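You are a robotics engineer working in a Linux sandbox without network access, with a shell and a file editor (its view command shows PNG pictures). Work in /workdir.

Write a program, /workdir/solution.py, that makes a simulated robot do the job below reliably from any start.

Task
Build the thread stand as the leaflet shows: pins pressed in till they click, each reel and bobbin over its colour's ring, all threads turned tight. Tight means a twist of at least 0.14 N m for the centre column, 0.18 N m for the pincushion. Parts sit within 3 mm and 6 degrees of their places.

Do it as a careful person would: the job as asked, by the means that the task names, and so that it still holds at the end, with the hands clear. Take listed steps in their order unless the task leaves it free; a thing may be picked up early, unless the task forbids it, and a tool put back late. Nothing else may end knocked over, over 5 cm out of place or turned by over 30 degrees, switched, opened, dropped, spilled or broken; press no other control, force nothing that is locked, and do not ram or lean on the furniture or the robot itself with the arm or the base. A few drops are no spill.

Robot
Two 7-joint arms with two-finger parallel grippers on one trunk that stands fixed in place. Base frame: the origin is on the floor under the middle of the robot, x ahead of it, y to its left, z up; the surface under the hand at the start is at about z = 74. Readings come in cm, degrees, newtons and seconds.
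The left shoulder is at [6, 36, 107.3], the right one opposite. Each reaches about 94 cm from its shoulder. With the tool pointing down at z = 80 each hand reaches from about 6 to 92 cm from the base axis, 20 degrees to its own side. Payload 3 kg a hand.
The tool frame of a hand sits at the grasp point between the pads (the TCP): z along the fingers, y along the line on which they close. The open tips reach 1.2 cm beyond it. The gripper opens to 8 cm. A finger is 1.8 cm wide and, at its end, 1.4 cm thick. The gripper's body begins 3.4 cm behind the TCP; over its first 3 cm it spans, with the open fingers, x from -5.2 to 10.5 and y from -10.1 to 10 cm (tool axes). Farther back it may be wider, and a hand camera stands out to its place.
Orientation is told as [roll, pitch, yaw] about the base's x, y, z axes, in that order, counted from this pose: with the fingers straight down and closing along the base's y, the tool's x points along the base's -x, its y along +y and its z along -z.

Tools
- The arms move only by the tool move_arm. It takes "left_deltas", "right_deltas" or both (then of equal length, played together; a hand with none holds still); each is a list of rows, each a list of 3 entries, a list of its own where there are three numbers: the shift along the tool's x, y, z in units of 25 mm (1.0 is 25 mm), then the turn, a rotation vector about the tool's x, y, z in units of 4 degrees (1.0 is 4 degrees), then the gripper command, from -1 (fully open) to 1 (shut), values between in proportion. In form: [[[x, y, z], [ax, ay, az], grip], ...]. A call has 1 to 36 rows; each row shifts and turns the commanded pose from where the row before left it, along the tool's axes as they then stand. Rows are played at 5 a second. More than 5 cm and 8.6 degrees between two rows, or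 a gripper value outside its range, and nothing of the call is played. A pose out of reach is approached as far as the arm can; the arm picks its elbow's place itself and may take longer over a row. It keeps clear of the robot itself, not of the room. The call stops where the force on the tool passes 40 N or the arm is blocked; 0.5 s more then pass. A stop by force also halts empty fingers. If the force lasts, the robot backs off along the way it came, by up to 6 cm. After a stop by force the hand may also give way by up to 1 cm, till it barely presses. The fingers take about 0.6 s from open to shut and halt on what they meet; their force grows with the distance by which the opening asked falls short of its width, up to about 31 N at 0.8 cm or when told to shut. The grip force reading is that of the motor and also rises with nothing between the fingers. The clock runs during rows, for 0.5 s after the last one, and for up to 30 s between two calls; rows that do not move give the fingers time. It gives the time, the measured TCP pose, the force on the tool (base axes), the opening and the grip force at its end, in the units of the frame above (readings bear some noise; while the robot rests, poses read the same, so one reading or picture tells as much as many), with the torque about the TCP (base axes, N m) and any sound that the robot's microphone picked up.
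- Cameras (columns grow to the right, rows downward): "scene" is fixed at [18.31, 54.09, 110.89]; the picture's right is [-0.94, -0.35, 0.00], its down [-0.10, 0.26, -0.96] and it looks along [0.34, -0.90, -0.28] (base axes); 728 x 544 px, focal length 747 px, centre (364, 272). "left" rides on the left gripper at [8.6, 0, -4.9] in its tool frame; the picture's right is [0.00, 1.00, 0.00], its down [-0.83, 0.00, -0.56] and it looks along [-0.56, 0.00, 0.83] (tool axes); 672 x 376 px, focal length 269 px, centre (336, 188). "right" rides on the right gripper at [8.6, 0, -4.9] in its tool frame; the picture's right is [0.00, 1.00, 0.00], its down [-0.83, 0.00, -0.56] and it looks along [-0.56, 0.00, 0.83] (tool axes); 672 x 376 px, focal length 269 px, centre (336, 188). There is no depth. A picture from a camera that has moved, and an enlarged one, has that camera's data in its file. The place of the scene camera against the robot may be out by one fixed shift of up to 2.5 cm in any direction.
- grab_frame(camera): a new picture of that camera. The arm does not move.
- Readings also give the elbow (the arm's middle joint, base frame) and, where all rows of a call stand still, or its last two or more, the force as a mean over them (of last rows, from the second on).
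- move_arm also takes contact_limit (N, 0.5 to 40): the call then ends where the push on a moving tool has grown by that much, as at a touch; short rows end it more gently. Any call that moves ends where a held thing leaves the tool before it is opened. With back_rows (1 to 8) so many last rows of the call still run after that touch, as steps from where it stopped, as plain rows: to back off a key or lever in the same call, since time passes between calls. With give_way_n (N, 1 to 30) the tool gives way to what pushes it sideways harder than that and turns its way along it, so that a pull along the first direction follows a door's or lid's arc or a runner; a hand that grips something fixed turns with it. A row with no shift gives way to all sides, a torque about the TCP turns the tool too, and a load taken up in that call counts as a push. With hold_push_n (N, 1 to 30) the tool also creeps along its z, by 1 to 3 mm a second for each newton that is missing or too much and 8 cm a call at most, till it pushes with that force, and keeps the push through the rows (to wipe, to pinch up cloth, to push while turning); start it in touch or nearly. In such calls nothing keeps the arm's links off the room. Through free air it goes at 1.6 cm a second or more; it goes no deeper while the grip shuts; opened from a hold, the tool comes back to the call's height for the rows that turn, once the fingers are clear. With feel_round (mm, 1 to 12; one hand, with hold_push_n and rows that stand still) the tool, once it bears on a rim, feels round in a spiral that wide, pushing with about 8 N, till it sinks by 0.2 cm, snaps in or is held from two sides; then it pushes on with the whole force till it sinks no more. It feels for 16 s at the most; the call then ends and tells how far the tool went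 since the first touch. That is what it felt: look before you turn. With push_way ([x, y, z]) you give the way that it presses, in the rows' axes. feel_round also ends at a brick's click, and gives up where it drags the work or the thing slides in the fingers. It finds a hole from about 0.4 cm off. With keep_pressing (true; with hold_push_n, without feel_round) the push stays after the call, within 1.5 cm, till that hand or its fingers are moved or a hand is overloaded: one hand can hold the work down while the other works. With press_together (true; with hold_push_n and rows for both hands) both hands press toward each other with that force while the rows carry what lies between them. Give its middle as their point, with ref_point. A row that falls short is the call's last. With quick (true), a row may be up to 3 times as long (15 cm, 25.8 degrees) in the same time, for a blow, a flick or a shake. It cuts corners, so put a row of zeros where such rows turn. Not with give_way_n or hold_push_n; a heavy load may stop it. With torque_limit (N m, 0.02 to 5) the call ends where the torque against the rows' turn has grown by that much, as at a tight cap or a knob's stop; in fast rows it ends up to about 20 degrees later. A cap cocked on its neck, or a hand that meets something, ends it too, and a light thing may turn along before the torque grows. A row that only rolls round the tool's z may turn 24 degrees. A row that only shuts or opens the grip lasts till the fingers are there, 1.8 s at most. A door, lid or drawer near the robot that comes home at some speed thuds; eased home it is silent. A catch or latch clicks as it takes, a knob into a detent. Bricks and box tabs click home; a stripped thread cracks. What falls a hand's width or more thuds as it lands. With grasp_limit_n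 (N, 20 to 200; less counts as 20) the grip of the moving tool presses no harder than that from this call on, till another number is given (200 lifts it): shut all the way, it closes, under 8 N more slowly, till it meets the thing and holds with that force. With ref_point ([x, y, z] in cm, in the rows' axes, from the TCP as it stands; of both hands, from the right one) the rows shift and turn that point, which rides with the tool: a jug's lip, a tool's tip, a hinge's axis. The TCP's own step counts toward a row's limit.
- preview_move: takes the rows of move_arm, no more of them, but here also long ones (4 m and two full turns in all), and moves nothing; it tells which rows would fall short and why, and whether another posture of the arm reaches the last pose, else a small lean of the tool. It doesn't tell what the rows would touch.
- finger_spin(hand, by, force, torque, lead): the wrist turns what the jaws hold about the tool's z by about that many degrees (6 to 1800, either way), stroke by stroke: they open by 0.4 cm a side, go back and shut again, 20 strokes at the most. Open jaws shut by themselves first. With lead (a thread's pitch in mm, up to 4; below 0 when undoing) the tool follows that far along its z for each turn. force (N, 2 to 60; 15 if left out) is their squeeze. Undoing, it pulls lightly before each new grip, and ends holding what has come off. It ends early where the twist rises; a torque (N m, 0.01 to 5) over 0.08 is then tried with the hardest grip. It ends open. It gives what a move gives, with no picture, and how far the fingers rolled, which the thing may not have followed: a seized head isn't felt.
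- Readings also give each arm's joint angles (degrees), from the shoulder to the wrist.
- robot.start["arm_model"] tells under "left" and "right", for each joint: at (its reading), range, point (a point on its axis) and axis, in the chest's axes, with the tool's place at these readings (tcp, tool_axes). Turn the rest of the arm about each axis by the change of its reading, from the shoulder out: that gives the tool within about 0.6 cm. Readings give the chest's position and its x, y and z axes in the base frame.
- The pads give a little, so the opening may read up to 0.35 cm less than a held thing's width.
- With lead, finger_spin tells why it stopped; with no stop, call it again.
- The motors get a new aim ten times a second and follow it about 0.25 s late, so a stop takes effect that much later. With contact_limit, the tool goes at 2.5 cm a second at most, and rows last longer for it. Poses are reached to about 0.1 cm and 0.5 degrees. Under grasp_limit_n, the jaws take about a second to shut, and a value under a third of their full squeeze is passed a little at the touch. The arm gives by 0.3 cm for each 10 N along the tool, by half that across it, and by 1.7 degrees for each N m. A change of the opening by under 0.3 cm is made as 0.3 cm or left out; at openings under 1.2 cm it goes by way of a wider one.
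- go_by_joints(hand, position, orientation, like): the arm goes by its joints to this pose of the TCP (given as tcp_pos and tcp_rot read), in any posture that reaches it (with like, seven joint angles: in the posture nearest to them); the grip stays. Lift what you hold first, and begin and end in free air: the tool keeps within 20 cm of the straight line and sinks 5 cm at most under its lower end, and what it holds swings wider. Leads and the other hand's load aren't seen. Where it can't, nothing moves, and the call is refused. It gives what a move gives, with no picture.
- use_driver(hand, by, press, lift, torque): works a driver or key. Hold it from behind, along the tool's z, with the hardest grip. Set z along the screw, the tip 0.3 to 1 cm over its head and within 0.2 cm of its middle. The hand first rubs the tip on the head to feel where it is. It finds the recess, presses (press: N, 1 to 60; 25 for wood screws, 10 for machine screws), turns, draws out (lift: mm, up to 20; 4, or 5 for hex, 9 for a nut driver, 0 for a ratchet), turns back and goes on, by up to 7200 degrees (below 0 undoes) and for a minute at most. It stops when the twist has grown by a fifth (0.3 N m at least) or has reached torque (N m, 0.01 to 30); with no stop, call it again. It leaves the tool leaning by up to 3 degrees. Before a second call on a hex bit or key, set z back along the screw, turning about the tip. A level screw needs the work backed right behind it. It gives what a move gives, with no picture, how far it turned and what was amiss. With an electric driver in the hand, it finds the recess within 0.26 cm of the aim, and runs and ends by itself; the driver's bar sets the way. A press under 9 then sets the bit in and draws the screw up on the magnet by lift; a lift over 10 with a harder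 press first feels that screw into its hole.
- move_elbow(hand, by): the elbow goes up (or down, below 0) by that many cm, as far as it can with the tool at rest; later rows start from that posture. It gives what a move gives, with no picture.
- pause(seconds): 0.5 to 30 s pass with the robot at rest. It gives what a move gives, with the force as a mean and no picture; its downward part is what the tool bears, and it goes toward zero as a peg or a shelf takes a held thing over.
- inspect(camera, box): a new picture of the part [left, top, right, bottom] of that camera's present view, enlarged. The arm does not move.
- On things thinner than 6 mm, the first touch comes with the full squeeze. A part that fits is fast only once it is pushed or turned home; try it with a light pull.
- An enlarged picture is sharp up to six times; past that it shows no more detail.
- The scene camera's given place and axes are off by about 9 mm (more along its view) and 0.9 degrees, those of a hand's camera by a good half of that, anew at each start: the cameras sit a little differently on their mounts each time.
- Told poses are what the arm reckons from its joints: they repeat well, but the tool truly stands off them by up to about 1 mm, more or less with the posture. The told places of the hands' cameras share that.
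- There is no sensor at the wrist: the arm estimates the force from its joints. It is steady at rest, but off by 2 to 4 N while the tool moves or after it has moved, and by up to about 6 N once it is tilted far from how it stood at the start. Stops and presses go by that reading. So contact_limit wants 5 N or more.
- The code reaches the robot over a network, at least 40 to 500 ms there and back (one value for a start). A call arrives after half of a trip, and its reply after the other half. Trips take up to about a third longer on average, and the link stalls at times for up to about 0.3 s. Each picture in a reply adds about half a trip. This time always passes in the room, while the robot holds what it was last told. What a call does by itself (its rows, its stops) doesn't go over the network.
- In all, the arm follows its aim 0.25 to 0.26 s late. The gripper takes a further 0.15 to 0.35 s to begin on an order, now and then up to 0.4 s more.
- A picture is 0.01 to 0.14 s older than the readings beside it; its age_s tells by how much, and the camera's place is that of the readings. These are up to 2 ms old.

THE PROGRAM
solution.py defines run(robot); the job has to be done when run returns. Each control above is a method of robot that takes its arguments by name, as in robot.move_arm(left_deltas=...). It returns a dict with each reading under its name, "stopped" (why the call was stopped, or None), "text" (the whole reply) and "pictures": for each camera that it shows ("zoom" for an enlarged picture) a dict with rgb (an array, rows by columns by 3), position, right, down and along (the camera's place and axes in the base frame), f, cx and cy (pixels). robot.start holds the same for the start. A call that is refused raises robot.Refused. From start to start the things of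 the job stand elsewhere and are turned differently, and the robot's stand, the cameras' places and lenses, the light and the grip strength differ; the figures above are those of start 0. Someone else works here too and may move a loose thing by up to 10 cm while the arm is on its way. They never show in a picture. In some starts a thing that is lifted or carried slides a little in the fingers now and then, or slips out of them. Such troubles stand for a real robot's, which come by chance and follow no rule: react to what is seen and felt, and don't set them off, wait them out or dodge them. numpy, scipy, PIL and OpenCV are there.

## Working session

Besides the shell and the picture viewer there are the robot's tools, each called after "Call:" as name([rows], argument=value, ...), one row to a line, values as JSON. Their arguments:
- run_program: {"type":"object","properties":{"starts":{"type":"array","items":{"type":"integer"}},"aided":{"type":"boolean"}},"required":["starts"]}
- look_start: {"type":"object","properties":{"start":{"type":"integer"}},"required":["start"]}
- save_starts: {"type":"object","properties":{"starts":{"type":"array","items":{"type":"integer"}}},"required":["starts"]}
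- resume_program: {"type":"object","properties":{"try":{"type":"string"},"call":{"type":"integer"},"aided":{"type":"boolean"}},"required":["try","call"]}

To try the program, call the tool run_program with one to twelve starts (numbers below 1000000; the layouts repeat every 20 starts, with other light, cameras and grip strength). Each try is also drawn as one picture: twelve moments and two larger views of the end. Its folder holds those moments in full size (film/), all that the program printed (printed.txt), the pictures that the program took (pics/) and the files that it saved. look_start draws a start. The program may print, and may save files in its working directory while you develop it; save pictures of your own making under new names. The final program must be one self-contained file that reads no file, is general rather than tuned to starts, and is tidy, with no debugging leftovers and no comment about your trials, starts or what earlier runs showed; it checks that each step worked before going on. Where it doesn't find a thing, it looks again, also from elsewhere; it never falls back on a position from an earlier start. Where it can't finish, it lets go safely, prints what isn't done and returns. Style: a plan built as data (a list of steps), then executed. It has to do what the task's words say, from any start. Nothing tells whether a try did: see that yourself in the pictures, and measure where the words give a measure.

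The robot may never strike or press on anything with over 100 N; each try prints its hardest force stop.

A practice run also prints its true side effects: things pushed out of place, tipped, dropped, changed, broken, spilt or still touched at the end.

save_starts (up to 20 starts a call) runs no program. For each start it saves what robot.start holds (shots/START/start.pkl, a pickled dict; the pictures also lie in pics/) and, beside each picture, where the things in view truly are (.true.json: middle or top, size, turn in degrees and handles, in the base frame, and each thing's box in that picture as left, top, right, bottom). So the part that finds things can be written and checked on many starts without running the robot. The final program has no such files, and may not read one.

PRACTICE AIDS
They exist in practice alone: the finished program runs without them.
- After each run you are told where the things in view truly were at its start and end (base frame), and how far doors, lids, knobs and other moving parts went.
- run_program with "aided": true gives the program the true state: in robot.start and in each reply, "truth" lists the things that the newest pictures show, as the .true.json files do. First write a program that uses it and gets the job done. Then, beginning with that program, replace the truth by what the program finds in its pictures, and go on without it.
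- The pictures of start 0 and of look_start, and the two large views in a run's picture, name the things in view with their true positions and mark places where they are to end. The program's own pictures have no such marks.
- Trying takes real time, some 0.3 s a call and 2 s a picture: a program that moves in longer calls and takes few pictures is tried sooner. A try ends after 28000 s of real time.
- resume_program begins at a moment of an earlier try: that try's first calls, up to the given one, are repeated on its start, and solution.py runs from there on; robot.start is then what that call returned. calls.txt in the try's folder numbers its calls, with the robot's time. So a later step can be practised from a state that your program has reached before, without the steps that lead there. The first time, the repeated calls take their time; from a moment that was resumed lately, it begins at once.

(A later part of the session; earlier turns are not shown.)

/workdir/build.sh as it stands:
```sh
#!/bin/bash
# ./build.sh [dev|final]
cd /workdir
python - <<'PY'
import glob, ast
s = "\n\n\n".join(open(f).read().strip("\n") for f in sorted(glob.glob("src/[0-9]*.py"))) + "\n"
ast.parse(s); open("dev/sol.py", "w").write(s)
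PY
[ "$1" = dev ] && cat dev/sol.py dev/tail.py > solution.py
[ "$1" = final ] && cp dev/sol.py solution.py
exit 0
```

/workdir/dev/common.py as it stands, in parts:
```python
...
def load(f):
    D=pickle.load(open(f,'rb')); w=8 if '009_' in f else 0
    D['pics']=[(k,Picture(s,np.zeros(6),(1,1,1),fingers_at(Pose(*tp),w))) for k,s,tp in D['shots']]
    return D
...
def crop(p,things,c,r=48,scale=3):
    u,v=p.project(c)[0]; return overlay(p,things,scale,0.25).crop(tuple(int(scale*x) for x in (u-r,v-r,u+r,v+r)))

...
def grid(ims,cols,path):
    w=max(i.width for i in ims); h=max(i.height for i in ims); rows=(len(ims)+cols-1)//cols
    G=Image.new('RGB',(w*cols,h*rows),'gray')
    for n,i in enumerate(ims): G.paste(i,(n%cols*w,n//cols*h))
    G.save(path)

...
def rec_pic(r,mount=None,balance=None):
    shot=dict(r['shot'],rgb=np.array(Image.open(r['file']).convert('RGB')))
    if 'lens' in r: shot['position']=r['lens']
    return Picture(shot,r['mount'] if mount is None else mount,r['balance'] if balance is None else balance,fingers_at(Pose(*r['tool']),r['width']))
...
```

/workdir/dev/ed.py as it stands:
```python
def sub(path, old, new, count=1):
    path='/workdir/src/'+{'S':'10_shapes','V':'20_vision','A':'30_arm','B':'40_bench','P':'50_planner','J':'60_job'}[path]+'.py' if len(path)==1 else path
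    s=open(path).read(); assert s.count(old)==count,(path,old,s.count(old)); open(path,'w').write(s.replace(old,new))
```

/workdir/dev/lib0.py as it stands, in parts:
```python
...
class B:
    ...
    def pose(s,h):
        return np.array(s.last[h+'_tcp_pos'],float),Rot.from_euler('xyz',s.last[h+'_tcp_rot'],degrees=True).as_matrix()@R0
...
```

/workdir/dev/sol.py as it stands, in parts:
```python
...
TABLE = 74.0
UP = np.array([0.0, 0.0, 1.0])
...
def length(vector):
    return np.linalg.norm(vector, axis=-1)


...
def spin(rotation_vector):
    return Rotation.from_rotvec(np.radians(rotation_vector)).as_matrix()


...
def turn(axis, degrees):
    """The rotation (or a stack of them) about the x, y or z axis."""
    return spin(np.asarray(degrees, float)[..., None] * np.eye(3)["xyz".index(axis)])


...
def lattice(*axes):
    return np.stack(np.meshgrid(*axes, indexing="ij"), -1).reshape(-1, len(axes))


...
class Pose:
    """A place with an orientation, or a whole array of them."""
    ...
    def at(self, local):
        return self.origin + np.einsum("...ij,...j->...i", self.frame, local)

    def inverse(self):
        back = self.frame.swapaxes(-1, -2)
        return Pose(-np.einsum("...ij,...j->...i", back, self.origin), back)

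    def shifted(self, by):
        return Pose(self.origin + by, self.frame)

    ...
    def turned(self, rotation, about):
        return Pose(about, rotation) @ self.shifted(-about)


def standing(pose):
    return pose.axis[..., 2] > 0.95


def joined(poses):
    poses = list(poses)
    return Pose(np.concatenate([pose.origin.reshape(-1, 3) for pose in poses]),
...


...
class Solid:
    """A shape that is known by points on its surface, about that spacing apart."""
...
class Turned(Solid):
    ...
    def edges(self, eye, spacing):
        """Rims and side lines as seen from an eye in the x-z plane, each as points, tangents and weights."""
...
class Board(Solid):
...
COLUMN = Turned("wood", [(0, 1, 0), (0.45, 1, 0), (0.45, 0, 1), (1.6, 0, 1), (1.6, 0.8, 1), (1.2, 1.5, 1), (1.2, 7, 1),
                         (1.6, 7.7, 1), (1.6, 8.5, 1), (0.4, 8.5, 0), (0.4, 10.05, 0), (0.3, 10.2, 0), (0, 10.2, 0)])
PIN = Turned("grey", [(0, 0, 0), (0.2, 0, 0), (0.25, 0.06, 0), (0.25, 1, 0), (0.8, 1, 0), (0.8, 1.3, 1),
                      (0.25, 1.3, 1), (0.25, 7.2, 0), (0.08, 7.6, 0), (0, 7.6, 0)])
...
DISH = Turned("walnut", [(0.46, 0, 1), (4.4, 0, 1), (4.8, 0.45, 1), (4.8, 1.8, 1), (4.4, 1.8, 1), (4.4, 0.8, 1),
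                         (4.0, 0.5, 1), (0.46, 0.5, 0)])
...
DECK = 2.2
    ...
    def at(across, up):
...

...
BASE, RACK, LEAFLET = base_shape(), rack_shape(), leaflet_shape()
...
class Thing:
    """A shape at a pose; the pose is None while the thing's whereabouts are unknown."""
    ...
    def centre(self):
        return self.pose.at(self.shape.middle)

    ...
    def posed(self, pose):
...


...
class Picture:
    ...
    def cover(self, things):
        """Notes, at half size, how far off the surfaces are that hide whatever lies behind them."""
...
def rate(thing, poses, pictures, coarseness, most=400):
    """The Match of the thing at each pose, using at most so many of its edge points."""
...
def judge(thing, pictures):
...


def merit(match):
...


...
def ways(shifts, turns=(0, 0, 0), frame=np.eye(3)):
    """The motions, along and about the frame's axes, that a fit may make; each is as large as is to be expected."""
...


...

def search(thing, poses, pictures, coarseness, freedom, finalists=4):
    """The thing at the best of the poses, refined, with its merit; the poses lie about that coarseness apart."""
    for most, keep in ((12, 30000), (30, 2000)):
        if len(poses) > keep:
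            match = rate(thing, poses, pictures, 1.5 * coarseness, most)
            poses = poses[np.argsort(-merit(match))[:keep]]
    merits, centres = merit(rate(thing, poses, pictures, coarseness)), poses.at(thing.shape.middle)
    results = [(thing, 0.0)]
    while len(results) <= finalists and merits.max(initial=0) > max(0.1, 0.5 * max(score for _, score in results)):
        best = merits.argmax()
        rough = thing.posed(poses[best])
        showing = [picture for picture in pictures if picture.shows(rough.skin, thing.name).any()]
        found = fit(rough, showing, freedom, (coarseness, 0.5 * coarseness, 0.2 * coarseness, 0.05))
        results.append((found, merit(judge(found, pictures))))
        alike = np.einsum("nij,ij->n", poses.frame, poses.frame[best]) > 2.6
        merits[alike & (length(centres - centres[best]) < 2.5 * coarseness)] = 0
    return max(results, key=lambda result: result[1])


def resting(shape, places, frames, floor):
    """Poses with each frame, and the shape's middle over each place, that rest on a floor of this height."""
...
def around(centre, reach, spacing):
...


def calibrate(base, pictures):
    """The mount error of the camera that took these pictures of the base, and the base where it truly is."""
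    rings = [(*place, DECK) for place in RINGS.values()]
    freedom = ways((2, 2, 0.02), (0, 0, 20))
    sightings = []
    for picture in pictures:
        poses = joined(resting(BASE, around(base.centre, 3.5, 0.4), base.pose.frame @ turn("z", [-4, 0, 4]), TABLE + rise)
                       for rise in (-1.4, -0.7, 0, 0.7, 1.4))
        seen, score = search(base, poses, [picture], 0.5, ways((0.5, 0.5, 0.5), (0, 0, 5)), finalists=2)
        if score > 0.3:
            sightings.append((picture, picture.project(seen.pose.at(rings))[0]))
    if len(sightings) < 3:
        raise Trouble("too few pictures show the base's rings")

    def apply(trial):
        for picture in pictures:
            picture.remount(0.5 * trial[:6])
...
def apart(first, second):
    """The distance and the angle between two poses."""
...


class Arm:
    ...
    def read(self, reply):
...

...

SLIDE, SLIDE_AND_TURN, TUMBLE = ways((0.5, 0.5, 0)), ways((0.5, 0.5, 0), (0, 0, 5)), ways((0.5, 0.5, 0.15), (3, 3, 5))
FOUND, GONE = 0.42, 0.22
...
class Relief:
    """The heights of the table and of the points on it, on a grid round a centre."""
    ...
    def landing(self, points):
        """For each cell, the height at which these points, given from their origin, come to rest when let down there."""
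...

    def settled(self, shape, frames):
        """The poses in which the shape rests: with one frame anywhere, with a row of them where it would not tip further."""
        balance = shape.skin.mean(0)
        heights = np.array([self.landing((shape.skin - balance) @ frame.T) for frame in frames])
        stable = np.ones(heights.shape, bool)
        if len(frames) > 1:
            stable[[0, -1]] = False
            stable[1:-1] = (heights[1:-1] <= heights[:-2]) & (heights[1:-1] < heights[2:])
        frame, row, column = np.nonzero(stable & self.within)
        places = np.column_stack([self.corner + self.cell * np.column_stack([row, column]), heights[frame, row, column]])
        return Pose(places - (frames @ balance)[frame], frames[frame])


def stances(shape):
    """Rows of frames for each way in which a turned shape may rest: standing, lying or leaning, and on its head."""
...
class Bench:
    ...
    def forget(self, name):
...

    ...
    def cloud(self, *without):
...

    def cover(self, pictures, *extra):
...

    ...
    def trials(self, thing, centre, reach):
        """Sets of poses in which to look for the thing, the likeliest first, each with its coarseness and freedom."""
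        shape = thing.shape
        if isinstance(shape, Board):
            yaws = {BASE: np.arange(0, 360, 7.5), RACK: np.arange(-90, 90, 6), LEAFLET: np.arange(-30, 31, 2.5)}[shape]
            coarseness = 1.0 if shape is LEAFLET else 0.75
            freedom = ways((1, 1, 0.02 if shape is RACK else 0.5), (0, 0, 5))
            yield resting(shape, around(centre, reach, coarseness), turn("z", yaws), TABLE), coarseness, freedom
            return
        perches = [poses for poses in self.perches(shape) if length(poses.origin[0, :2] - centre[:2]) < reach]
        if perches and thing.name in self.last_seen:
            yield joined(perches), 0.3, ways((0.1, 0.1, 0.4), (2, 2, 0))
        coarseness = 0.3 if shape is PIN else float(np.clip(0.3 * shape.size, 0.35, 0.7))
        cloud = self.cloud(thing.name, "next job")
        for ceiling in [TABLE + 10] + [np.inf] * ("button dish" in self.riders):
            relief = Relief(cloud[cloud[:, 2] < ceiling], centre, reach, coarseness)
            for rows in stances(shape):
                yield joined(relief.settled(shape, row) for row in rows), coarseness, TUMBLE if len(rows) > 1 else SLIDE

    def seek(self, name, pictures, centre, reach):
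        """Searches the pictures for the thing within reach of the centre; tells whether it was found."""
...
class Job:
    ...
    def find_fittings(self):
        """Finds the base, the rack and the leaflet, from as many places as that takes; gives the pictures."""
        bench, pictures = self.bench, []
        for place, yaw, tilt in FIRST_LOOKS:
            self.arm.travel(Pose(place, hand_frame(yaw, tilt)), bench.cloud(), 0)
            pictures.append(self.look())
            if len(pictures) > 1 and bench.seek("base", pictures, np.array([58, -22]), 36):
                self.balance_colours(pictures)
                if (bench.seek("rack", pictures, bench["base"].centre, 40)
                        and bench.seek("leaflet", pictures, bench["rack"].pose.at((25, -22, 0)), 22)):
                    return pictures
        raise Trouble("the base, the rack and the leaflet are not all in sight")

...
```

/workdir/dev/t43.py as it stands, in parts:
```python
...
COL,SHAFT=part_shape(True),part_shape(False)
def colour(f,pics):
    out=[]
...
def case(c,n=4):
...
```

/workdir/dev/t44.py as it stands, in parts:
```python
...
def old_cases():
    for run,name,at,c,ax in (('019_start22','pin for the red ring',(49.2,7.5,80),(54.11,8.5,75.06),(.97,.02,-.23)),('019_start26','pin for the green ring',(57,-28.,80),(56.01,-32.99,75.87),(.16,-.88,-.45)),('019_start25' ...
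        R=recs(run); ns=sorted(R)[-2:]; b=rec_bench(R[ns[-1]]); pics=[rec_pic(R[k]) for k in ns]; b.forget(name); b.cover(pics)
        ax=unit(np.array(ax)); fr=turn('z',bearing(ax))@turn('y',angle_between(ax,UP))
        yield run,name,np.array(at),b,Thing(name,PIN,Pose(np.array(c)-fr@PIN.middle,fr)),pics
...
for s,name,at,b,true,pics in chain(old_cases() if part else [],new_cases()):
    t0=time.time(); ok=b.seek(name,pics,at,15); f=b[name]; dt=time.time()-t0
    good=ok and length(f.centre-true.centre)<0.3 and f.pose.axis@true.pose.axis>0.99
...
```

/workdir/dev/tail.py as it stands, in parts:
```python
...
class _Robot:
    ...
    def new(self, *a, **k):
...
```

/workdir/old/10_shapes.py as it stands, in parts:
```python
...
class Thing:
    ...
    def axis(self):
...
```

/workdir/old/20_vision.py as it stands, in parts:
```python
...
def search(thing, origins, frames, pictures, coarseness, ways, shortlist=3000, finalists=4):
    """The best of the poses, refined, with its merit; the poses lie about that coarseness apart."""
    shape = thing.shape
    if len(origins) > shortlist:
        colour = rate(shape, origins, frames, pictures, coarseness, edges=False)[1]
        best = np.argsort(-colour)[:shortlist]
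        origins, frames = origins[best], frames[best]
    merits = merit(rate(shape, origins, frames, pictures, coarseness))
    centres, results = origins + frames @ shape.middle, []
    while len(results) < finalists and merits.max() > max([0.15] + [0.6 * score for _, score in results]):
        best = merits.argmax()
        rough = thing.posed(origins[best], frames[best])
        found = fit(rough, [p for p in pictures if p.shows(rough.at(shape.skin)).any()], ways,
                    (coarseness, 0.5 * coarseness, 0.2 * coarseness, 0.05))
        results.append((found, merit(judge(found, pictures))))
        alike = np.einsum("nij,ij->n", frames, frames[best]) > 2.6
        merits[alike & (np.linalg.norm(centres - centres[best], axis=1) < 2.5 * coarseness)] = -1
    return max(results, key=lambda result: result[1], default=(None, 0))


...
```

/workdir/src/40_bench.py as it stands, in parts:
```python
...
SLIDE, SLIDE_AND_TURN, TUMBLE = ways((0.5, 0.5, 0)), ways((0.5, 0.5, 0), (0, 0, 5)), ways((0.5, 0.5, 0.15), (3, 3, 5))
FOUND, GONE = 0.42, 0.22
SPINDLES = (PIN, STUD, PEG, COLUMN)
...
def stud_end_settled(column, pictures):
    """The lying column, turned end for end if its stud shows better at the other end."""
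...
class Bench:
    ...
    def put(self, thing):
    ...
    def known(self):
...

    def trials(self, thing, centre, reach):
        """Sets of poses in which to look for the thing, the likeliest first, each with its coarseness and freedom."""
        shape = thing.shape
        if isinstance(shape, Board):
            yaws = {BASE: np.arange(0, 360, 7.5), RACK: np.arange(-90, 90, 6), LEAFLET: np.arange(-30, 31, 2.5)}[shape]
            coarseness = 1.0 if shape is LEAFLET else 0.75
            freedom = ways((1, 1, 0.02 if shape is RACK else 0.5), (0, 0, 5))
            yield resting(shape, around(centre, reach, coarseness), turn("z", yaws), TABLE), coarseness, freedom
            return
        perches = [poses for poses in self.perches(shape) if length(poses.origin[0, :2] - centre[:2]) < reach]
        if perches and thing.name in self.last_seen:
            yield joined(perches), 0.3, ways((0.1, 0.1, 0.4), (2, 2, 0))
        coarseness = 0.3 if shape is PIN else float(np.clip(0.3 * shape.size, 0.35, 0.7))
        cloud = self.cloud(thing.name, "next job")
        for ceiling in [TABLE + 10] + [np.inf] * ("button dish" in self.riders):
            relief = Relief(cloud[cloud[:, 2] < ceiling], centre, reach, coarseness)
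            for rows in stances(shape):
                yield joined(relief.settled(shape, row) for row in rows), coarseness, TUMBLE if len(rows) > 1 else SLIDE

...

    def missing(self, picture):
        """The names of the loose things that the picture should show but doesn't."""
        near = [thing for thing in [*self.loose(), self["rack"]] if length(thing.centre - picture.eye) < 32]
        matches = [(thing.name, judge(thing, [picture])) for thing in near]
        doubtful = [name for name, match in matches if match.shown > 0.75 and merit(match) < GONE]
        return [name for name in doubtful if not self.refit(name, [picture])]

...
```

```bash
cd /workdir/dev && cat > t45.py <<'E'
from common import *
from t43 import case
import sol
np.set_printoptions(precision=2,suppress=True,linewidth=220)
n=int(sys.argv[1]); part=int(sys.argv[2])
for c in pickle.load(open('pins.pkl','rb'))[part::2]:
    b,true,pics=case(c,n); th=b[c['name']]
    if standing(true.pose): continue
    relief=Relief(b.cloud('next job'),c['at'],14,0.3)
    P=joined(relief.settled(PIN,row) for row in stances(PIN)[0])
    L=b['leaflet'].pose.inverse().at(P.at(PIN.middle)); P=P[((L[:,0]<-0.3)|(abs(L[:,1])>21))&(P.at(PIN.middle)[:,2]<79)]
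    err=lambda P:np.maximum(length(P.origin-true.pose.origin),length(P.at(7.6*UP)-true.pose.at(7.6*UP)))
    msg=f"{c['s']} {c['name'][12:15]} n {len(P)} minerr {err(P).min():.2f}"
    for most,keep,co in ((12,30000,.45),(30,2000,.45),(400,2000,.3)):
        M=rate(th,P,pics,co,most); m=merit(M); o=np.argsort(-m); e=err(P)[o]; k=np.flatnonzero(e<0.6)
        msg+=f" | rank {k[0] if len(k) else None} ({M.edges[o[k[0]]]:.2f},{M.colour[o[k[0]]]:.2f}) top ({M.edges[o[0]]:.2f},{M.colour[o[0]]:.2f},{M.shown[o[0]]:.1f})" if len(k) else ' | lost'
        P=P[o[:keep]]
    print(msg,flush=True)
E
(python t45.py 3 0 > o0.txt & python t45.py 3 1 > o1.txt; wait; cat o0.txt o1.txt)
```

```text
41 gre n 335225 minerr 0.30 | rank 481 (0.29,0.96) top (0.51,0.89,1.9) | rank 36 (0.39,0.97) top (0.50,1.00,2.0) | rank 9 (0.40,0.96) top (0.42,0.99,2.0)
42 blu n 398033 minerr 0.17 | rank 43 (0.42,0.63) top (0.54,0.77,2.3) | rank 0 (0.47,0.76) top (0.47,0.76,2.2) | rank 0 (0.47,0.76) top (0.47,0.76,2.2)
42 red n 432663 minerr 0.26 | rank 1 (0.48,0.98) top (0.54,1.00,1.7) | rank 0 (0.50,1.00) top (0.50,1.00,2.0) | rank 0 (0.48,1.00) top (0.48,1.00,2.1)
43 blu n 421341 minerr 0.33 | rank 0 (0.35,0.84) top (0.35,0.84,3.0) | rank 0 (0.39,0.71) top (0.39,0.71,3.0) | rank 0 (0.39,0.71) top (0.39,0.71,3.0)
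44 gre n 408090 minerr 0.10 | rank 4 (0.36,0.74) top (0.38,0.93,2.5) | rank 10 (0.36,0.74) top (0.32,1.00,1.8) | rank 0 (0.45,0.74) top (0.45,0.74,2.8)
45 blu n 452400 minerr 0.15 | rank 20 (0.37,0.93) top (0.48,0.90,2.0) | rank 10 (0.38,0.93) top (0.46,0.85,2.1) | rank 0 (0.41,0.93) top (0.41,0.93,3.0)
46 blu n 387309 minerr 0.27 | rank 17 (0.36,0.85) top (0.42,1.00,2.0) | rank 0 (0.39,0.85) top (0.39,0.85,3.0) | rank 0 (0.41,0.85) top (0.41,0.85,3.0)
46 red n 430029 minerr 0.26 | rank 2 (0.39,0.98) top (0.41,0.99,2.8) | rank 1 (0.38,0.98) top (0.38,1.00,2.8) | rank 0 (0.45,0.85) top (0.45,0.85,2.8)
47 blu n 427211 minerr 0.34 | rank 53 (0.31,0.81) top (0.38,1.00,2.6) | rank 28 (0.33,0.75) top (0.32,1.00,2.9) | rank 0 (0.35,0.81) top (0.35,0.81,3.0)
42 yel n 419236 minerr 0.34 | rank 290 (0.32,0.62) top (0.40,1.00,2.0) | rank 22 (0.34,0.69) top (0.32,1.00,2.1) | rank 11 (0.35,0.62) top (0.39,0.71,2.0)
43 gre n 415094 minerr 0.24 | rank 35 (0.36,0.62) top (0.45,0.86,3.0) | rank 5 (0.31,0.78) top (0.28,1.00,1.4) | rank 0 (0.39,0.62) top (0.39,0.62,3.0)
43 yel n 428710 minerr 0.18 | rank 182 (0.28,0.80) top (0.56,0.64,2.0) | rank 3 (0.39,0.69) top (0.39,0.83,2.8) | rank 0 (0.40,0.80) top (0.40,0.80,2.7)
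44 blu n 398867 minerr 0.14 | rank 1 (0.44,0.85) top (0.44,0.95,2.6) | rank 0 (0.42,0.85) top (0.42,0.85,2.9) | rank 0 (0.46,0.85) top (0.46,0.85,2.9)
45 gre n 437471 minerr 0.55 | rank 640 (0.22,0.94) top (0.43,0.91,1.8) | rank 6291 (0.11,0.94) top (0.37,0.92,1.9) | lost
46 gre n 408993 minerr 0.34 | rank 49 (0.26,0.90) top (0.41,0.76,3.0) | rank 0 (0.38,0.94) top (0.38,0.94,3.0) | rank 1 (0.33,0.94) top (0.35,0.89,3.0)
46 yel n 401003 minerr 0.28 | rank 4 (0.34,0.88) top (0.46,0.71,2.0) | rank 0 (0.39,0.88) top (0.39,0.88,3.0) | rank 0 (0.37,0.88) top (0.37,0.88,3.0)
47 gre n 406970 minerr 0.34 | rank 308 (0.26,0.74) top (0.37,1.00,2.7) | rank 0 (0.36,0.80) top (0.36,0.80,3.0) | rank 2 (0.35,0.78) top (0.30,1.00,2.9)
47 yel n 440297 minerr 0.29 | rank 532 (0.32,0.51) top (0.51,0.64,1.4) | rank 581 (0.29,0.52) top (0.39,0.88,2.5) | rank 4 (0.39,0.52) top (0.35,0.81,2.4)
```

```bash
cd /workdir/dev && python - <<'E'
from ed import sub
sub('V','''def search(thing, poses, pictures, coarseness, freedom, finalists=4):
    """The thing at the best of the poses, refined, with its merit; the poses lie about that coarseness apart."""
    for most, keep in ((12, 30000), (30, 2000)):
        if len(poses) > keep:
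            match = rate(thing, poses, pictures, 1.5 * coarseness, most)
            poses = poses[np.argsort(-merit(match))[:keep]]
    merits,''','''def climb(thing, poses, pictures, coarseness, freedom):
    """The poses after a few steps each, in the ways of the freedom, towards a better match."""
    def stepped(motions):
        return poses.turned(spin(motions[..., 3:]), poses.at(thing.shape.middle)).shifted(motions[..., :3])

    for size in (0.7, 0.5, 0.3):
        steps = freedom * size * coarseness / freedom[:, :3].max()
        merits = np.array([merit(rate(thing, stepped(step), pictures, (0.4 + size) * coarseness, 100))
                           for step in (0 * steps[0], *steps, *-steps)])
        ahead, behind = np.split(merits[1:] - merits[0], 2)
        amounts = (ahead - behind) / np.maximum(-2 * (ahead + behind), np.abs(ahead - behind) + 0.01)
        poses = stepped(amounts.T @ steps)
    return poses


def search(thing, poses, pictures, coarseness, freedom, finalists=4):
    """The thing at the best of the poses, refined, with its merit; the poses lie about that coarseness apart."""
    for most, keep, blur in ((12, 30000, 1.5), (30, 3000, 1.3), (100, 200, 1)):
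        if len(poses) > keep:
            poses = poses[np.argsort(-merit(rate(thing, poses, pictures, blur * coarseness, most)))[:keep]]
    if len(freedom) > 4:
        poses, coarseness = climb(thing, poses, pictures, coarseness, freedom), 0.6 * coarseness
    merits,''')
sub('V','''merits[alike & (length(centres - centres[best]) < 2.5 * coarseness)] = 0''','''merits[alike & (length(centres - centres[best]) < max(2.5 * coarseness, 0.7))] = 0''')
sub('B','''        heights = np.array([self.landing((shape.skin - balance) @ frame.T) for frame in frames])
''','''        slim = (shape.skin - balance) * [1, 0.5, 1]  # It may lie touching its neighbours.
        heights = np.array([self.landing(slim @ frame.T) for frame in frames])
''')
sub('B','ways((0.5, 0.5, 0.15), (3, 3, 5))','ways((0.5, 0.5, 0.3), (5, 5, 5))')
sub('B','''        cloud = self.cloud(thing.name, "next job")
        for ceiling in [TABLE + 10] + [np.inf] * ("button dish" in self.riders):
            relief = Relief(cloud[cloud[:, 2] < ceiling], centre, reach, coarseness)
            for rows in stances(shape):
                yield joined(relief.settled(shape, row) for row in rows), coarseness, TUMBLE if len(rows) > 1 else SLIDE
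''','''        cloud, leaflet = self.cloud(thing.name, "next job"), self["leaflet"].pose.inverse()
        for ceiling in [TABLE + 10] + [np.inf] * ("button dish" in self.riders):
            relief = Relief(cloud[cloud[:, 2] < ceiling], centre, reach, coarseness)
            for rows in stances(shape):
                poses = joined(relief.settled(shape, row) for row in rows)
                behind, beside, _ = leaflet.at(poses.at(shape.middle)).T
                yield poses[(behind < 0) | (np.abs(beside) > 21)], coarseness, TUMBLE if len(rows) > 1 else SLIDE
''')
E
../build.sh; sed -i 's/t0=time.time(); ok=/sol.FOUND=0.2; t0=time.time(); ok=/; s/(65,-30,75.9),(1,0,0)/(64.75,-30.35,75.85),(.9,-.4,-.45)/' t44.py; (python t44.py 3 0 > o0.txt & python t44.py 3 1 > o1.txt; wait; cat o0.txt o1.txt)
```

```text
41 gre ok  [0.56 1.   3.  ] [ 0.01 -0.04  0.03] true [0.56 0.99 3.  ] 14s ghost 0.37
41 yel ok  [0.64 1.   3.  ] [-0.02 -0.02  0.06] true [0.63 1.   3.  ] 1s ghost 0.50
42 blu ok  [0.53 0.84 2.2 ] [0.02 0.04 0.07] true [0.52 0.72 2.2 ] 13s ghost 0.40
42 red ok  [0.59 1.   2.05] [0.02 0.08 0.08] true [0.58 1.   2.  ] 9s ghost 0.41
43 blu ok  [0.52 0.94 3.  ] [-0.04 -0.    0.06] true [0.52 0.93 3.  ] 12s ghost 0.32
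44 gre ok  [0.54 0.92 2.84] [0.   0.01 0.03] true [0.54 0.85 2.86] 13s ghost 0.36
44 yel ok  [0.66 1.   3.  ] [ 0.01  0.01 -0.02] true [0.66 1.   3.  ] 1s ghost 0.36
45 blu BAD [0.47 0.96 2.35] [7.56 4.96 0.41] true [0.47 0.88 2.99] 14s ghost 0.45
46 blu ok  [0.61 0.93 3.  ] [ 0.01 -0.    0.03] true [0.6  0.94 3.  ] 14s ghost 0.49
46 red ok  [0.5  0.99 2.77] [-0.08  0.07  0.  ] true [0.47 0.92 2.78] 14s ghost 0.39
47 blu BAD [0.52 1.   1.14] [8.91 9.89 1.44] true [0.56 0.84 3.  ] 14s ghost 0.52
019_start22 red ok  [0.4  0.84 1.97] [ 0.04 -0.02  0.05] true [0.4  0.82 1.97] 10s ghost 0.31
019_start26 gre BAD [0.43 1.   1.  ] [-1.92  8.88  1.73] true [0.54 0.66 2.  ] 7s ghost 0.43
019_start25 red BAD [0.71 1.   1.  ] [ 8.5  -4.34  3.96] true [0.06 0.57 2.  ] 9s ghost 0.71
41 blu ok  [0.62 1.   3.  ] [ 0.02  0.01 -0.13] true [0.61 1.   3.  ] 12s ghost 0.56
42 gre ok  [0.62 1.   3.  ] [ 0.    0.04 -0.04] true [0.61 1.   3.  ] 1s ghost 0.51
42 yel ok  [0.53 0.73 2.92] [-0.02  0.03  0.01] true [0.51 0.74 2.92] 12s ghost 0.49
43 gre ok  [0.55 0.84 3.  ] [ 0.02  0.03 -0.06] true [0.56 0.82 3.  ] 12s ghost 0.41
43 yel ok  [0.48 0.86 2.78] [ 0.02  0.05 -0.08] true [0.46 0.83 2.74] 16s ghost 0.42
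44 blu ok  [0.55 0.87 2.91] [0.02 0.08 0.04] true [0.52 0.86 2.9 ] 15s ghost 0.42
45 gre ok  [0.42 0.99 2.19] [-0.01  0.01  0.09] true [0.41 1.   2.19] 13s ghost 0.40
46 gre ok  [0.54 0.95 3.  ] [-0.01  0.01 -0.05] true [0.53 0.95 3.  ] 13s ghost 0.32
46 yel ok  [0.55 0.9  3.  ] [-0.02 -0.01 -0.05] true [0.53 0.87 3.  ] 12s ghost 0.49
47 gre BAD [0.49 1.   2.6 ] [-9.8  10.72  5.07] true [0.45 0.83 3.  ] 15s ghost 0.49
47 yel BAD [0.5 1.  1.8] [-7.25 -8.19  4.3 ] true [0.47 0.5  2.25] 15s ghost 0.50
```

```bash
cd /workdir/dev && python - <<'E'
from ed import sub
sub('B','''        for ceiling in [TABLE + 10] + [np.inf] * ("button dish" in self.riders):
            relief = Relief(cloud[cloud[:, 2] < ceiling], centre, reach, coarseness)
            for rows in stances(shape):
                poses = joined(relief.settled(shape, row) for row in rows)
''','''        for floor in [TABLE + DECK] + [self[name].pose.height + 2 for name in self.riders if self[name].shape is DISH]:
            relief = Relief(cloud[cloud[:, 2] < floor + 8], centre, reach, coarseness)
            for rows in stances(shape):
                poses = joined(relief.settled(shape, row, floor) for row in rows)
''')
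sub('B','''    def settled(self, shape, frames):
        """The poses in which the shape rests: with one frame anywhere, with a row of them where it would not tip further."""
''','''    def settled(self, shape, frames, floor):
        """The poses in which the shape rests on that floor or lower; of a row of frames, those in which it tips no further."""
''')
sub('B','''        stable = np.ones(heights.shape, bool)
        if len(frames) > 1:
            stable[[0, -1]] = False
            stable[1:-1] = (heights[1:-1] <= heights[:-2]) & (heights[1:-1] < heights[2:])
        frame, row, column = np.nonzero(stable & self.within)
''','''        stable = self.within & (heights + (frames[:, 2] @ slim.T).min(1)[:, None, None] < floor + 0.3)
        if len(frames) > 1:
            stable[[0, -1]] = False
            stable[1:-1] &= (heights[1:-1] <= heights[:-2]) & (heights[1:-1] < heights[2:])
        frame, row, column = np.nonzero(stable)
''')
E
../build.sh; cat > t46.py <<'E'
from common import *
from t43 import case, COL, SHAFT
import sol
np.set_printoptions(precision=2,suppress=True,linewidth=220)
part=int(sys.argv[1]); ims=[]
for c in pickle.load(open('pins.pkl','rb'))[part::2]:
    b,true,wide=case(c,4); name=c['name']; sol.FOUND=0.05
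    b.seek(name,wide,c['at'],15); f=b[name]; good=length(f.centre-true.centre)<0.3 and f.pose.axis@true.pose.axis>0.99
    msg=f"{c['s']} {name[12:15]} wide4 {'ok ' if good else 'BAD'} {merit(judge(f,wide)):.2f}"
    if not good: ims+= [crop(p,[f],f.centre,60,2) for p in wide]
    pics=[rec_pic(r) for r in c['close']]; b.forget(name); b.cover(pics)
    show=lambda f:'%.2f %s col %.2f'%(merit(judge(f,pics)),np.array(judge(f,pics)),judge(replace(f,shape=COL),pics).edges)
    msg+=' | close true '+show(true)
    b.things['hidden']=Thing('hidden',Solid(true.pose.at(lattice([-.6,0,.6],[-.6,0,.6],np.arange(0,8,.4)))+0.8*UP,0.8),Pose())
    b.seek(name,pics,true.centre,7); print(msg,'ghost',show(b[name]),flush=True)
if ims: grid(ims,8,f'../pics/g{part}.png')
E
rm -f ../pics/g?.png; (python t46.py 0 > o0.txt & python t46.py 1 > o1.txt; wait; cat o0.txt o1.txt); ls ../pics/g?.png
```

```text
41 gre wide4 ok  0.57 | close true 0.66 [0.68 0.95 2.  ] col 0.62 ghost 0.49 [0.49 1.   0.97] col 0.20
41 yel wide4 ok  0.66 | close true 0.71 [0.71 1.   2.  ] col 0.93 ghost 0.41 [0.41 1.   1.13] col 0.13
42 blu wide4 ok  0.49 | close true 0.58 [0.62 0.91 2.  ] col 0.59 ghost 0.45 [0.45 1.   1.19] col 0.33
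42 red wide4 ok  0.56 | close true 0.61 [0.64 0.93 1.79] col 0.56 ghost 0.66 [0.66 1.   0.87] col 0.87
43 blu wide4 ok  0.48 | close true 0.52 [0.64 0.73 2.  ] col 0.52 ghost 0.49 [0.49 1.   1.  ] col 0.66
44 gre wide4 ok  0.52 | close true 0.60 [0.65 0.89 1.91] col 0.48 ghost 0.29 [0.29 0.98 1.28] col 0.49
44 yel wide4 ok  0.68 | close true 0.73 [0.73 1.   2.  ] col 0.92 ghost 0.35 [0.35 1.   1.49] col 0.25
45 blu wide4 BAD 0.55 | close true 0.49 [0.59 0.78 2.  ] col 0.56 ghost 0.32 [0.32 1.   1.32] col 0.00
46 blu wide4 ok  0.55 | close true 0.66 [0.68 0.96 2.  ] col 0.58 ghost 0.29 [0.29 1.   2.  ] col 0.29
46 red wide4 ok  0.49 | close true 0.45 [0.61 0.63 1.84] col 0.49 ghost 0.31 [0.35 0.84 1.07] col 0.05
47 blu wide4 ok  0.51 | close true 0.61 [0.66 0.88 2.  ] col 0.54 ghost 0.33 [0.35 0.91 1.31] col 0.22
41 blu wide4 ok  0.63 | close true 0.72 [0.72 1.   2.  ] col 0.81 ghost 0.48 [0.48 1.   1.1 ] col 0.72
42 gre wide4 ok  0.64 | close true 0.74 [0.74 1.   2.  ] col 0.92 ghost 0.55 [0.55 1.   0.97] col 0.89
42 yel wide4 ok  0.42 | close true 0.60 [0.67 0.87 2.  ] col 0.49 ghost 0.47 [0.47 1.   1.  ] col 0.34
43 gre wide4 ok  0.50 | close true 0.57 [0.66 0.81 2.  ] col 0.56 ghost 0.33 [0.33 1.   1.78] col 0.50
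43 yel wide4 ok  0.45 | close true 0.60 [0.62 0.96 1.77] col 0.42 ghost 0.34 [0.35 0.96 1.95] col -0.03
44 blu wide4 ok  0.49 | close true 0.59 [0.64 0.88 2.  ] col 0.49 ghost 0.26 [0.26 1.   1.4 ] col 0.06
45 gre wide4 ok  0.44 | close true 0.50 [0.52 0.95 1.77] col 0.33 ghost 0.53 [0.53 1.   0.64] col 0.90
46 gre wide4 ok  0.51 | close true 0.59 [0.64 0.89 2.  ] col 0.49 ghost 0.32 [0.32 1.   0.97] col 0.07
46 yel wide4 ok  0.51 | close true 0.58 [0.64 0.86 2.  ] col 0.50 ghost 0.32 [0.32 1.   1.11] col -0.00
47 gre wide4 BAD 0.49 | close true 0.44 [0.5  0.83 2.  ] col 0.45 ghost 0.45 [0.45 1.   1.08] col -0.09
47 yel wide4 BAD 0.43 | close true 0.34 [0.43 0.69 1.8 ] col 0.35 ghost 0.34 [0.38 0.87 1.51] col -0.06
../pics/g0.png
../pics/g1.png
```

```bash
cd /workdir && python -c "
from PIL import Image
a,b=Image.open('pics/g0.png'),Image.open('pics/g1.png'); G=Image.new('RGB',(a.width,a.height+b.height)); G.paste(a,(0,0)); G.paste(b,(0,a.height)); G.save('pics/a.png')"
```

```text
(no output)
```

View /workdir/pics/a.png

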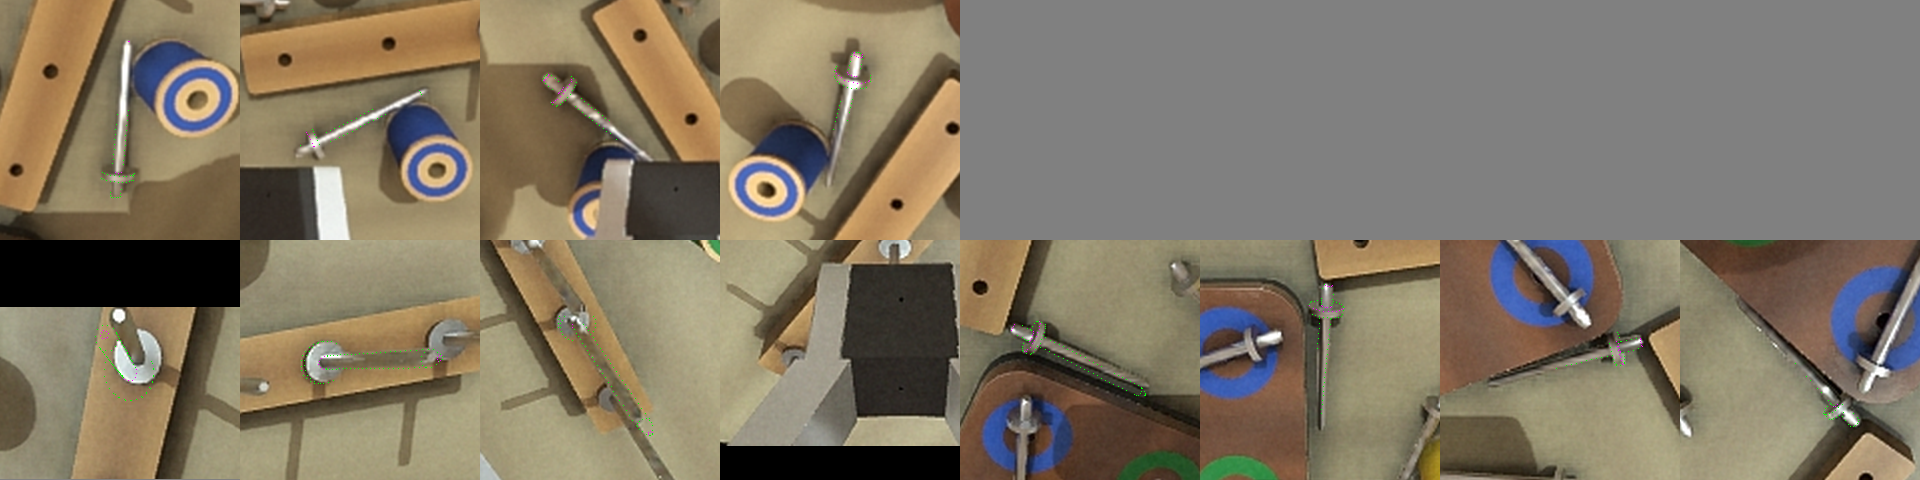

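```bash
cd /workdir/dev && python - <<'E'
from ed import sub
sub('V','''def search(thing, poses, pictures, coarseness, freedom, finalists=4):
    """The thing at the best of the poses, refined, with its merit; the poses lie about that coarseness apart."""
    for most, keep, blur in ((12, 30000, 1.5), (30, 3000, 1.3), (100, 200, 1)):
        if len(poses) > keep:
            poses = poses[np.argsort(-merit(rate(thing, poses, pictures, blur * coarseness, most)))[:keep]]
''','''def search(thing, batches, pictures, coarseness, freedom, finalists=4):
    """The thing at the best pose of all the batches, refined, with its merit; the poses lie about that coarseness apart."""
    def best_of(poses, keep, blur, most):
        if len(poses) <= keep:
            return poses
        return poses[np.argsort(-merit(rate(thing, poses, pictures, blur * coarseness, most)))[:keep]]

    poses = joined(best_of(batch, 1500, 1.5, 12) for batch in batches)
    poses = best_of(best_of(poses, 3000, 1.3, 30), 200, 1, 100)
    if not len(poses):
        return thing, 0.0
''')
sub('V','merits.max(initial=0) > max','merits.max() > max')
sub('V','''        poses = joined(resting(BASE, around(base.centre, 3.5, 0.4), base.pose.frame @ turn("z", [-4, 0, 4]), TABLE + rise)
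                       for rise in (-1.4, -0.7, 0, 0.7, 1.4))
''','''        poses = [resting(BASE, around(base.centre, 3.5, 0.4), base.pose.frame @ turn("z", [-4, 0, 4]), TABLE + rise)
                 for rise in (-1.4, -0.7, 0, 0.7, 1.4)]
''')
s=open('/workdir/src/40_bench.py').read()
a=s.index('    def trials(self'); b=s.index('    def missing(self')
s=s[:a]+'''    def possible(self, shape, poses):
        """Those poses that are not on the leaflet, and not in the place of a known thing of the same shape."""
        centres = poses.at(shape.middle)
        behind, beside, _ = self["leaflet"].pose.inverse().at(centres).T
        free = (behind < 0) | (np.abs(beside) > 21)
        for twin in self.known():
            if twin.shape is shape:
                free &= (length(centres - twin.centre) > 3) | (poses.axis @ twin.pose.axis < 0.75)
        return poses[free]

    def trials(self, thing, centre, reach):
        """The ways to look for the thing, the likeliest first: batches of poses, their coarseness and their freedom."""
        shape = thing.shape
        if isinstance(shape, Board):
            yaws = {BASE: np.arange(0, 360, 7.5), RACK: np.arange(-90, 90, 6), LEAFLET: np.arange(-30, 31, 2.5)}[shape]
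            coarseness = 1.0 if shape is LEAFLET else 0.75
            places, freedom = around(centre, reach, coarseness), ways((1, 1, 0.02 if shape is RACK else 0.5), (0, 0, 5))
            yield (resting(shape, places, frame, TABLE) for frame in turn("z", yaws)), coarseness, freedom
            return
        perches = [poses for poses in self.perches(shape) if length(poses.origin[0, :2] - centre[:2]) < reach]
        if perches and thing.name in self.last_seen:
            yield perches, 0.3, ways((0.1, 0.1, 0.4), (2, 2, 0))
        coarseness, cloud = 0.3 if shape is PIN else float(np.clip(0.3 * shape.size, 0.35, 0.7)), self.cloud("next job")
        for floor in [TABLE + DECK] + [self[name].pose.height + 2 for name in self.riders if self[name].shape is DISH]:
            relief = Relief(cloud[cloud[:, 2] < floor + 8], centre, reach, coarseness)
            for rows in stances(shape):
                batches = (self.possible(shape, relief.settled(shape, row, floor)) for row in rows)
                yield batches, coarseness, TUMBLE if len(rows) > 1 else SLIDE

    def accept(self, thing, pictures):
        if isinstance(thing.shape, Board):
            thing = thing.posed(Pose(np.append(thing.pose.origin[:2], TABLE), thing.pose.frame))
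        self.put(stud_end_settled(thing, pictures) if thing.shape is COLUMN and not standing(thing.pose) else thing)

    def seek(self, name, pictures, centre, reach, to_beat=FOUND):
        """Searches the pictures for the thing within reach of the centre; tells whether it was found."""
        self.forget(name)
        self.cover(pictures)
        best = None
        for batches, coarseness, freedom in self.trials(self[name], centre, reach):
            found, score = search(self[name], batches, pictures, coarseness, freedom)
            if score > to_beat:
                best, to_beat = found, score + 0.05
            if to_beat > 0.65:
                break
        if best:
            self.accept(best, pictures)
        return bool(best)

    def refit(self, name, pictures, reach=1.0):
        """Corrects the thing's pose by the pictures; tells whether they show it near its known place."""
        thing = self[name]
        lying = isinstance(thing.shape, Turned) and abs(thing.pose.axis[2]) < 0.95
        turning = lying or isinstance(thing.shape, Board)
        shifts = Pose(np.insert(around(np.zeros(3), reach, 0.25), 2, 0, 1))
        turns = [thing.pose.turned(turn("z", angle), thing.centre) for angle in ((-6, -3, 0, 3, 6) if turning else (0,))]
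        freedom = TUMBLE if lying and len(pictures) > 1 else SLIDE_AND_TURN if turning else SLIDE
        found, score = search(thing, [shifts @ pose for pose in turns], pictures, 0.3, freedom, 2)
        if score > LIKELY:
            self.accept(found, pictures)
        return score > LIKELY

'''+s[b:]
s=s.replace('FOUND, GONE = 0.42, 0.22','FOUND, LIKELY, GONE = 0.42, 0.28, 0.22')
open('/workdir/src/40_bench.py','w').write(s)
sub('J','bench["rack"].pose.at((25, -22, 0)), 22))','bench["rack"].pose.at((25, -22, 0)), 22, LIKELY))')
E
../build.sh; sed -i 's/sol.FOUND=0.2; //; s/b.seek(name,pics,at,15)/b.seek(name,pics,at,15,0.1)/g' t44.py;  (python t44.py 3 0 > o0.txt & python t44.py 3 1 > o1.txt; wait; cat o0.txt o1.txt); cat t9.py | head -40
```

```text
41 gre ok  [0.56 1.   3.  ] [ 0.01 -0.04  0.03] true [0.56 0.99 3.  ] 13s ghost 0.37
41 yel ok  [0.64 1.   3.  ] [-0.02 -0.02  0.06] true [0.63 1.   3.  ] 1s ghost 0.46
42 blu ok  [0.53 0.84 2.2 ] [0.02 0.04 0.07] true [0.52 0.72 2.2 ] 15s ghost 0.36
42 red ok  [0.59 1.   2.05] [0.02 0.08 0.09] true [0.58 1.   2.  ] 14s ghost 0.41
43 blu ok  [0.53 0.94 3.  ] [-0.04 -0.    0.06] true [0.52 0.93 3.  ] 11s ghost 0.33
44 gre ok  [0.54 0.92 2.84] [0.   0.01 0.03] true [0.54 0.85 2.86] 8s ghost 0.36
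44 yel ok  [0.66 1.   3.  ] [ 0.01  0.01 -0.02] true [0.66 1.   3.  ] 0s ghost 0.37
45 blu BAD [0.43 1.   1.82] [ 7.19  7.5  -0.36] true [0.47 0.88 2.99] 9s ghost 0.40
46 blu ok  [0.61 0.93 3.  ] [ 0.01 -0.    0.03] true [0.6  0.94 3.  ] 15s ghost 0.49
46 red ok  [0.5  0.99 2.77] [-0.08  0.07  0.  ] true [0.47 0.92 2.78] 13s ghost 0.36
47 blu BAD [0.52 1.   1.14] [8.91 9.89 1.44] true [0.56 0.84 3.  ] 15s ghost 0.52
019_start22 red ok  [0.4  0.84 1.97] [ 0.04 -0.02  0.05] true [0.4  0.82 1.97] 9s ghost 0.31
019_start26 gre BAD [0.43 1.   1.  ] [-1.92  8.88  1.73] true [0.54 0.66 2.  ] 9s ghost 0.43
019_start25 red BAD [0.48 0.97 1.  ] [ 7.15 -3.46  2.01] true [0.06 0.57 2.  ] 11s ghost 0.47
41 blu ok  [0.62 1.   3.  ] [ 0.02  0.01 -0.13] true [0.61 1.   3.  ] 13s ghost 0.44
42 gre ok  [0.62 1.   3.  ] [ 0.    0.04 -0.04] true [0.61 1.   3.  ] 1s ghost 0.51
42 yel ok  [0.53 0.73 2.92] [-0.02  0.03  0.01] true [0.51 0.74 2.92] 10s ghost 0.38
43 gre ok  [0.55 0.84 3.  ] [ 0.02  0.03 -0.06] true [0.56 0.82 3.  ] 8s ghost 0.32
43 yel ok  [0.48 0.86 2.78] [ 0.02  0.05 -0.08] true [0.46 0.83 2.74] 9s ghost 0.32
44 blu ok  [0.55 0.87 2.91] [0.02 0.08 0.04] true [0.52 0.86 2.9 ] 13s ghost 0.41
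45 gre BAD [0.38 1.   1.1 ] [1.97 1.74 2.92] true [0.41 1.   2.19] 14s ghost 0.34
46 gre ok  [0.53 0.95 3.  ] [-0.01  0.01 -0.05] true [0.53 0.95 3.  ] 14s ghost 0.30
46 yel ok  [0.55 0.9  3.  ] [-0.02 -0.01 -0.05] true [0.53 0.87 3.  ] 12s ghost 0.49
47 gre ok  [0.47 0.79 3.  ] [ 0.01  0.07 -0.04] true [0.45 0.83 3.  ] 13s ghost 0.34
47 yel BAD [0.5 1.  1.8] [-7.25 -8.19  4.3 ] true [0.47 0.5  2.25] 13s ghost 0.50
from common import *
files=sorted(glob.glob('/workdir/runs/0*/data.pkl'))
if len(sys.argv)>1: files=[f for f in files if any(f'start{a}/' in f for a in sys.argv[1:])]
FLAT=ways((.5,.5,0),(0,0,5))
for f in files:
    D=load(f); t0=time.time(); P=lambda *ks:[p for k,p in D['pics'] if k in ks]
    T={t['name']:t for t in D['truth']}; rc=np.mean([t['centre'] for t in D['truth'] if t['name']=='reel pin'],0)
    b,m=search(Thing('base',BASE),resting(BASE,lattice(spread(30,90,.8),spread(-60,15,.8)),turn('z',np.arange(0,360,7.5)),TABLE),P('far'),0.8,ways((.5,.5,.5),(0,0,5)))
    b=b.posed(Pose(np.append(b.pose.origin[:2],TABLE),b.pose.frame))
    allp=P('far','near','cal'); mount,b=calibrate(b,[p for p in allp if p.shows(b.skin,'base').mean()>0.6])
    bal=colour_balance(b,P('far','cal'))
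    for p in allp: p.remount(mount); p.rebalance(bal)
    known=[b]
    def covered(*ks):
        for p in P(*ks): p.cover(known)
        return P(*ks)
    msg=f[18:25]+f' base {m:.2f} {length((b.centre-T["stand base"]["centre"])[:2]):.2f} {bal.round(2)}'
    rack,m=search(Thing('rack',RACK),resting(RACK,around(b.centre,38,.7),turn('z',np.arange(-90,90,6)),TABLE),covered('far'),0.7,FLAT)
    msg+=f' rack {m:.2f} {length((rack.centre-rc)[:2]):.1f}'
    leaf,m=search(Thing('leaflet',LEAFLET),resting(LEAFLET,rack.centre[:2]+lattice(spread(12,42,1),spread(-45,0,1)),turn('z',np.arange(-25,25,2.5)),TABLE),covered('far'),1.0,2*FLAT)
    msg+=f' leaf {m:.2f} |'
    known+=[leaf,rack]+[Thing(f'pin{i}',PIN,rack.pose@Pose((*h,0.5))) for i,h in enumerate(RACK_HOLES)]; t1=time.time()
    for n in ['button dish','pincushion']+[h+' reel' for h in RINGS]+['centre column','thimble']+[h+' bobbin' for h in RINGS]:
        sh=SH[n]; pics=covered('far','near'); c=float(np.clip(0.3*sh.size,0.35,0.7))
        places=rack.centre[:2]+lattice(spread(-24,25,c),spread(-56,20,c))
        low=np.vstack([k.skin for k in known]); low=low[low[:,2]<TABLE+4,:2]
        places=places[cKDTree(low).query(places)[0]>0.8*sh.radius]
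        poses=resting(sh,places,turn('z',np.arange(0,360,12))@turn('y',90) if sh is COLUMN else np.eye(3),TABLE)
        th,m=search(Thing(n,sh),poses,pics,c,FLAT if sh is COLUMN else ways((.5,.5,0)))
        err=length((th.centre-T[n]['centre'])[:2]) if n in T else -1
        th2,m2=search(Thing(n,sh),poses[length(poses.at(sh.middle)-th.centre)>4],pics,c,FLAT if sh is COLUMN else ways((.5,.5,0)))
        msg+=f' {n[:1]+n.split()[-1][:3]} {m*100:.0f}/{m2*100:.0f}'+('' if err<0.35 else f' ERR{err:.1f}')
        known.append(th)
    pickle.dump([(k.name,np.array(k.pose.origin),np.array(k.pose.frame)) for k in known],open(f.replace('data.pkl','world.pkl'),'wb'))
    print(msg,round(t1-t0,1),round(time.time()-t1,1),flush=True)
```

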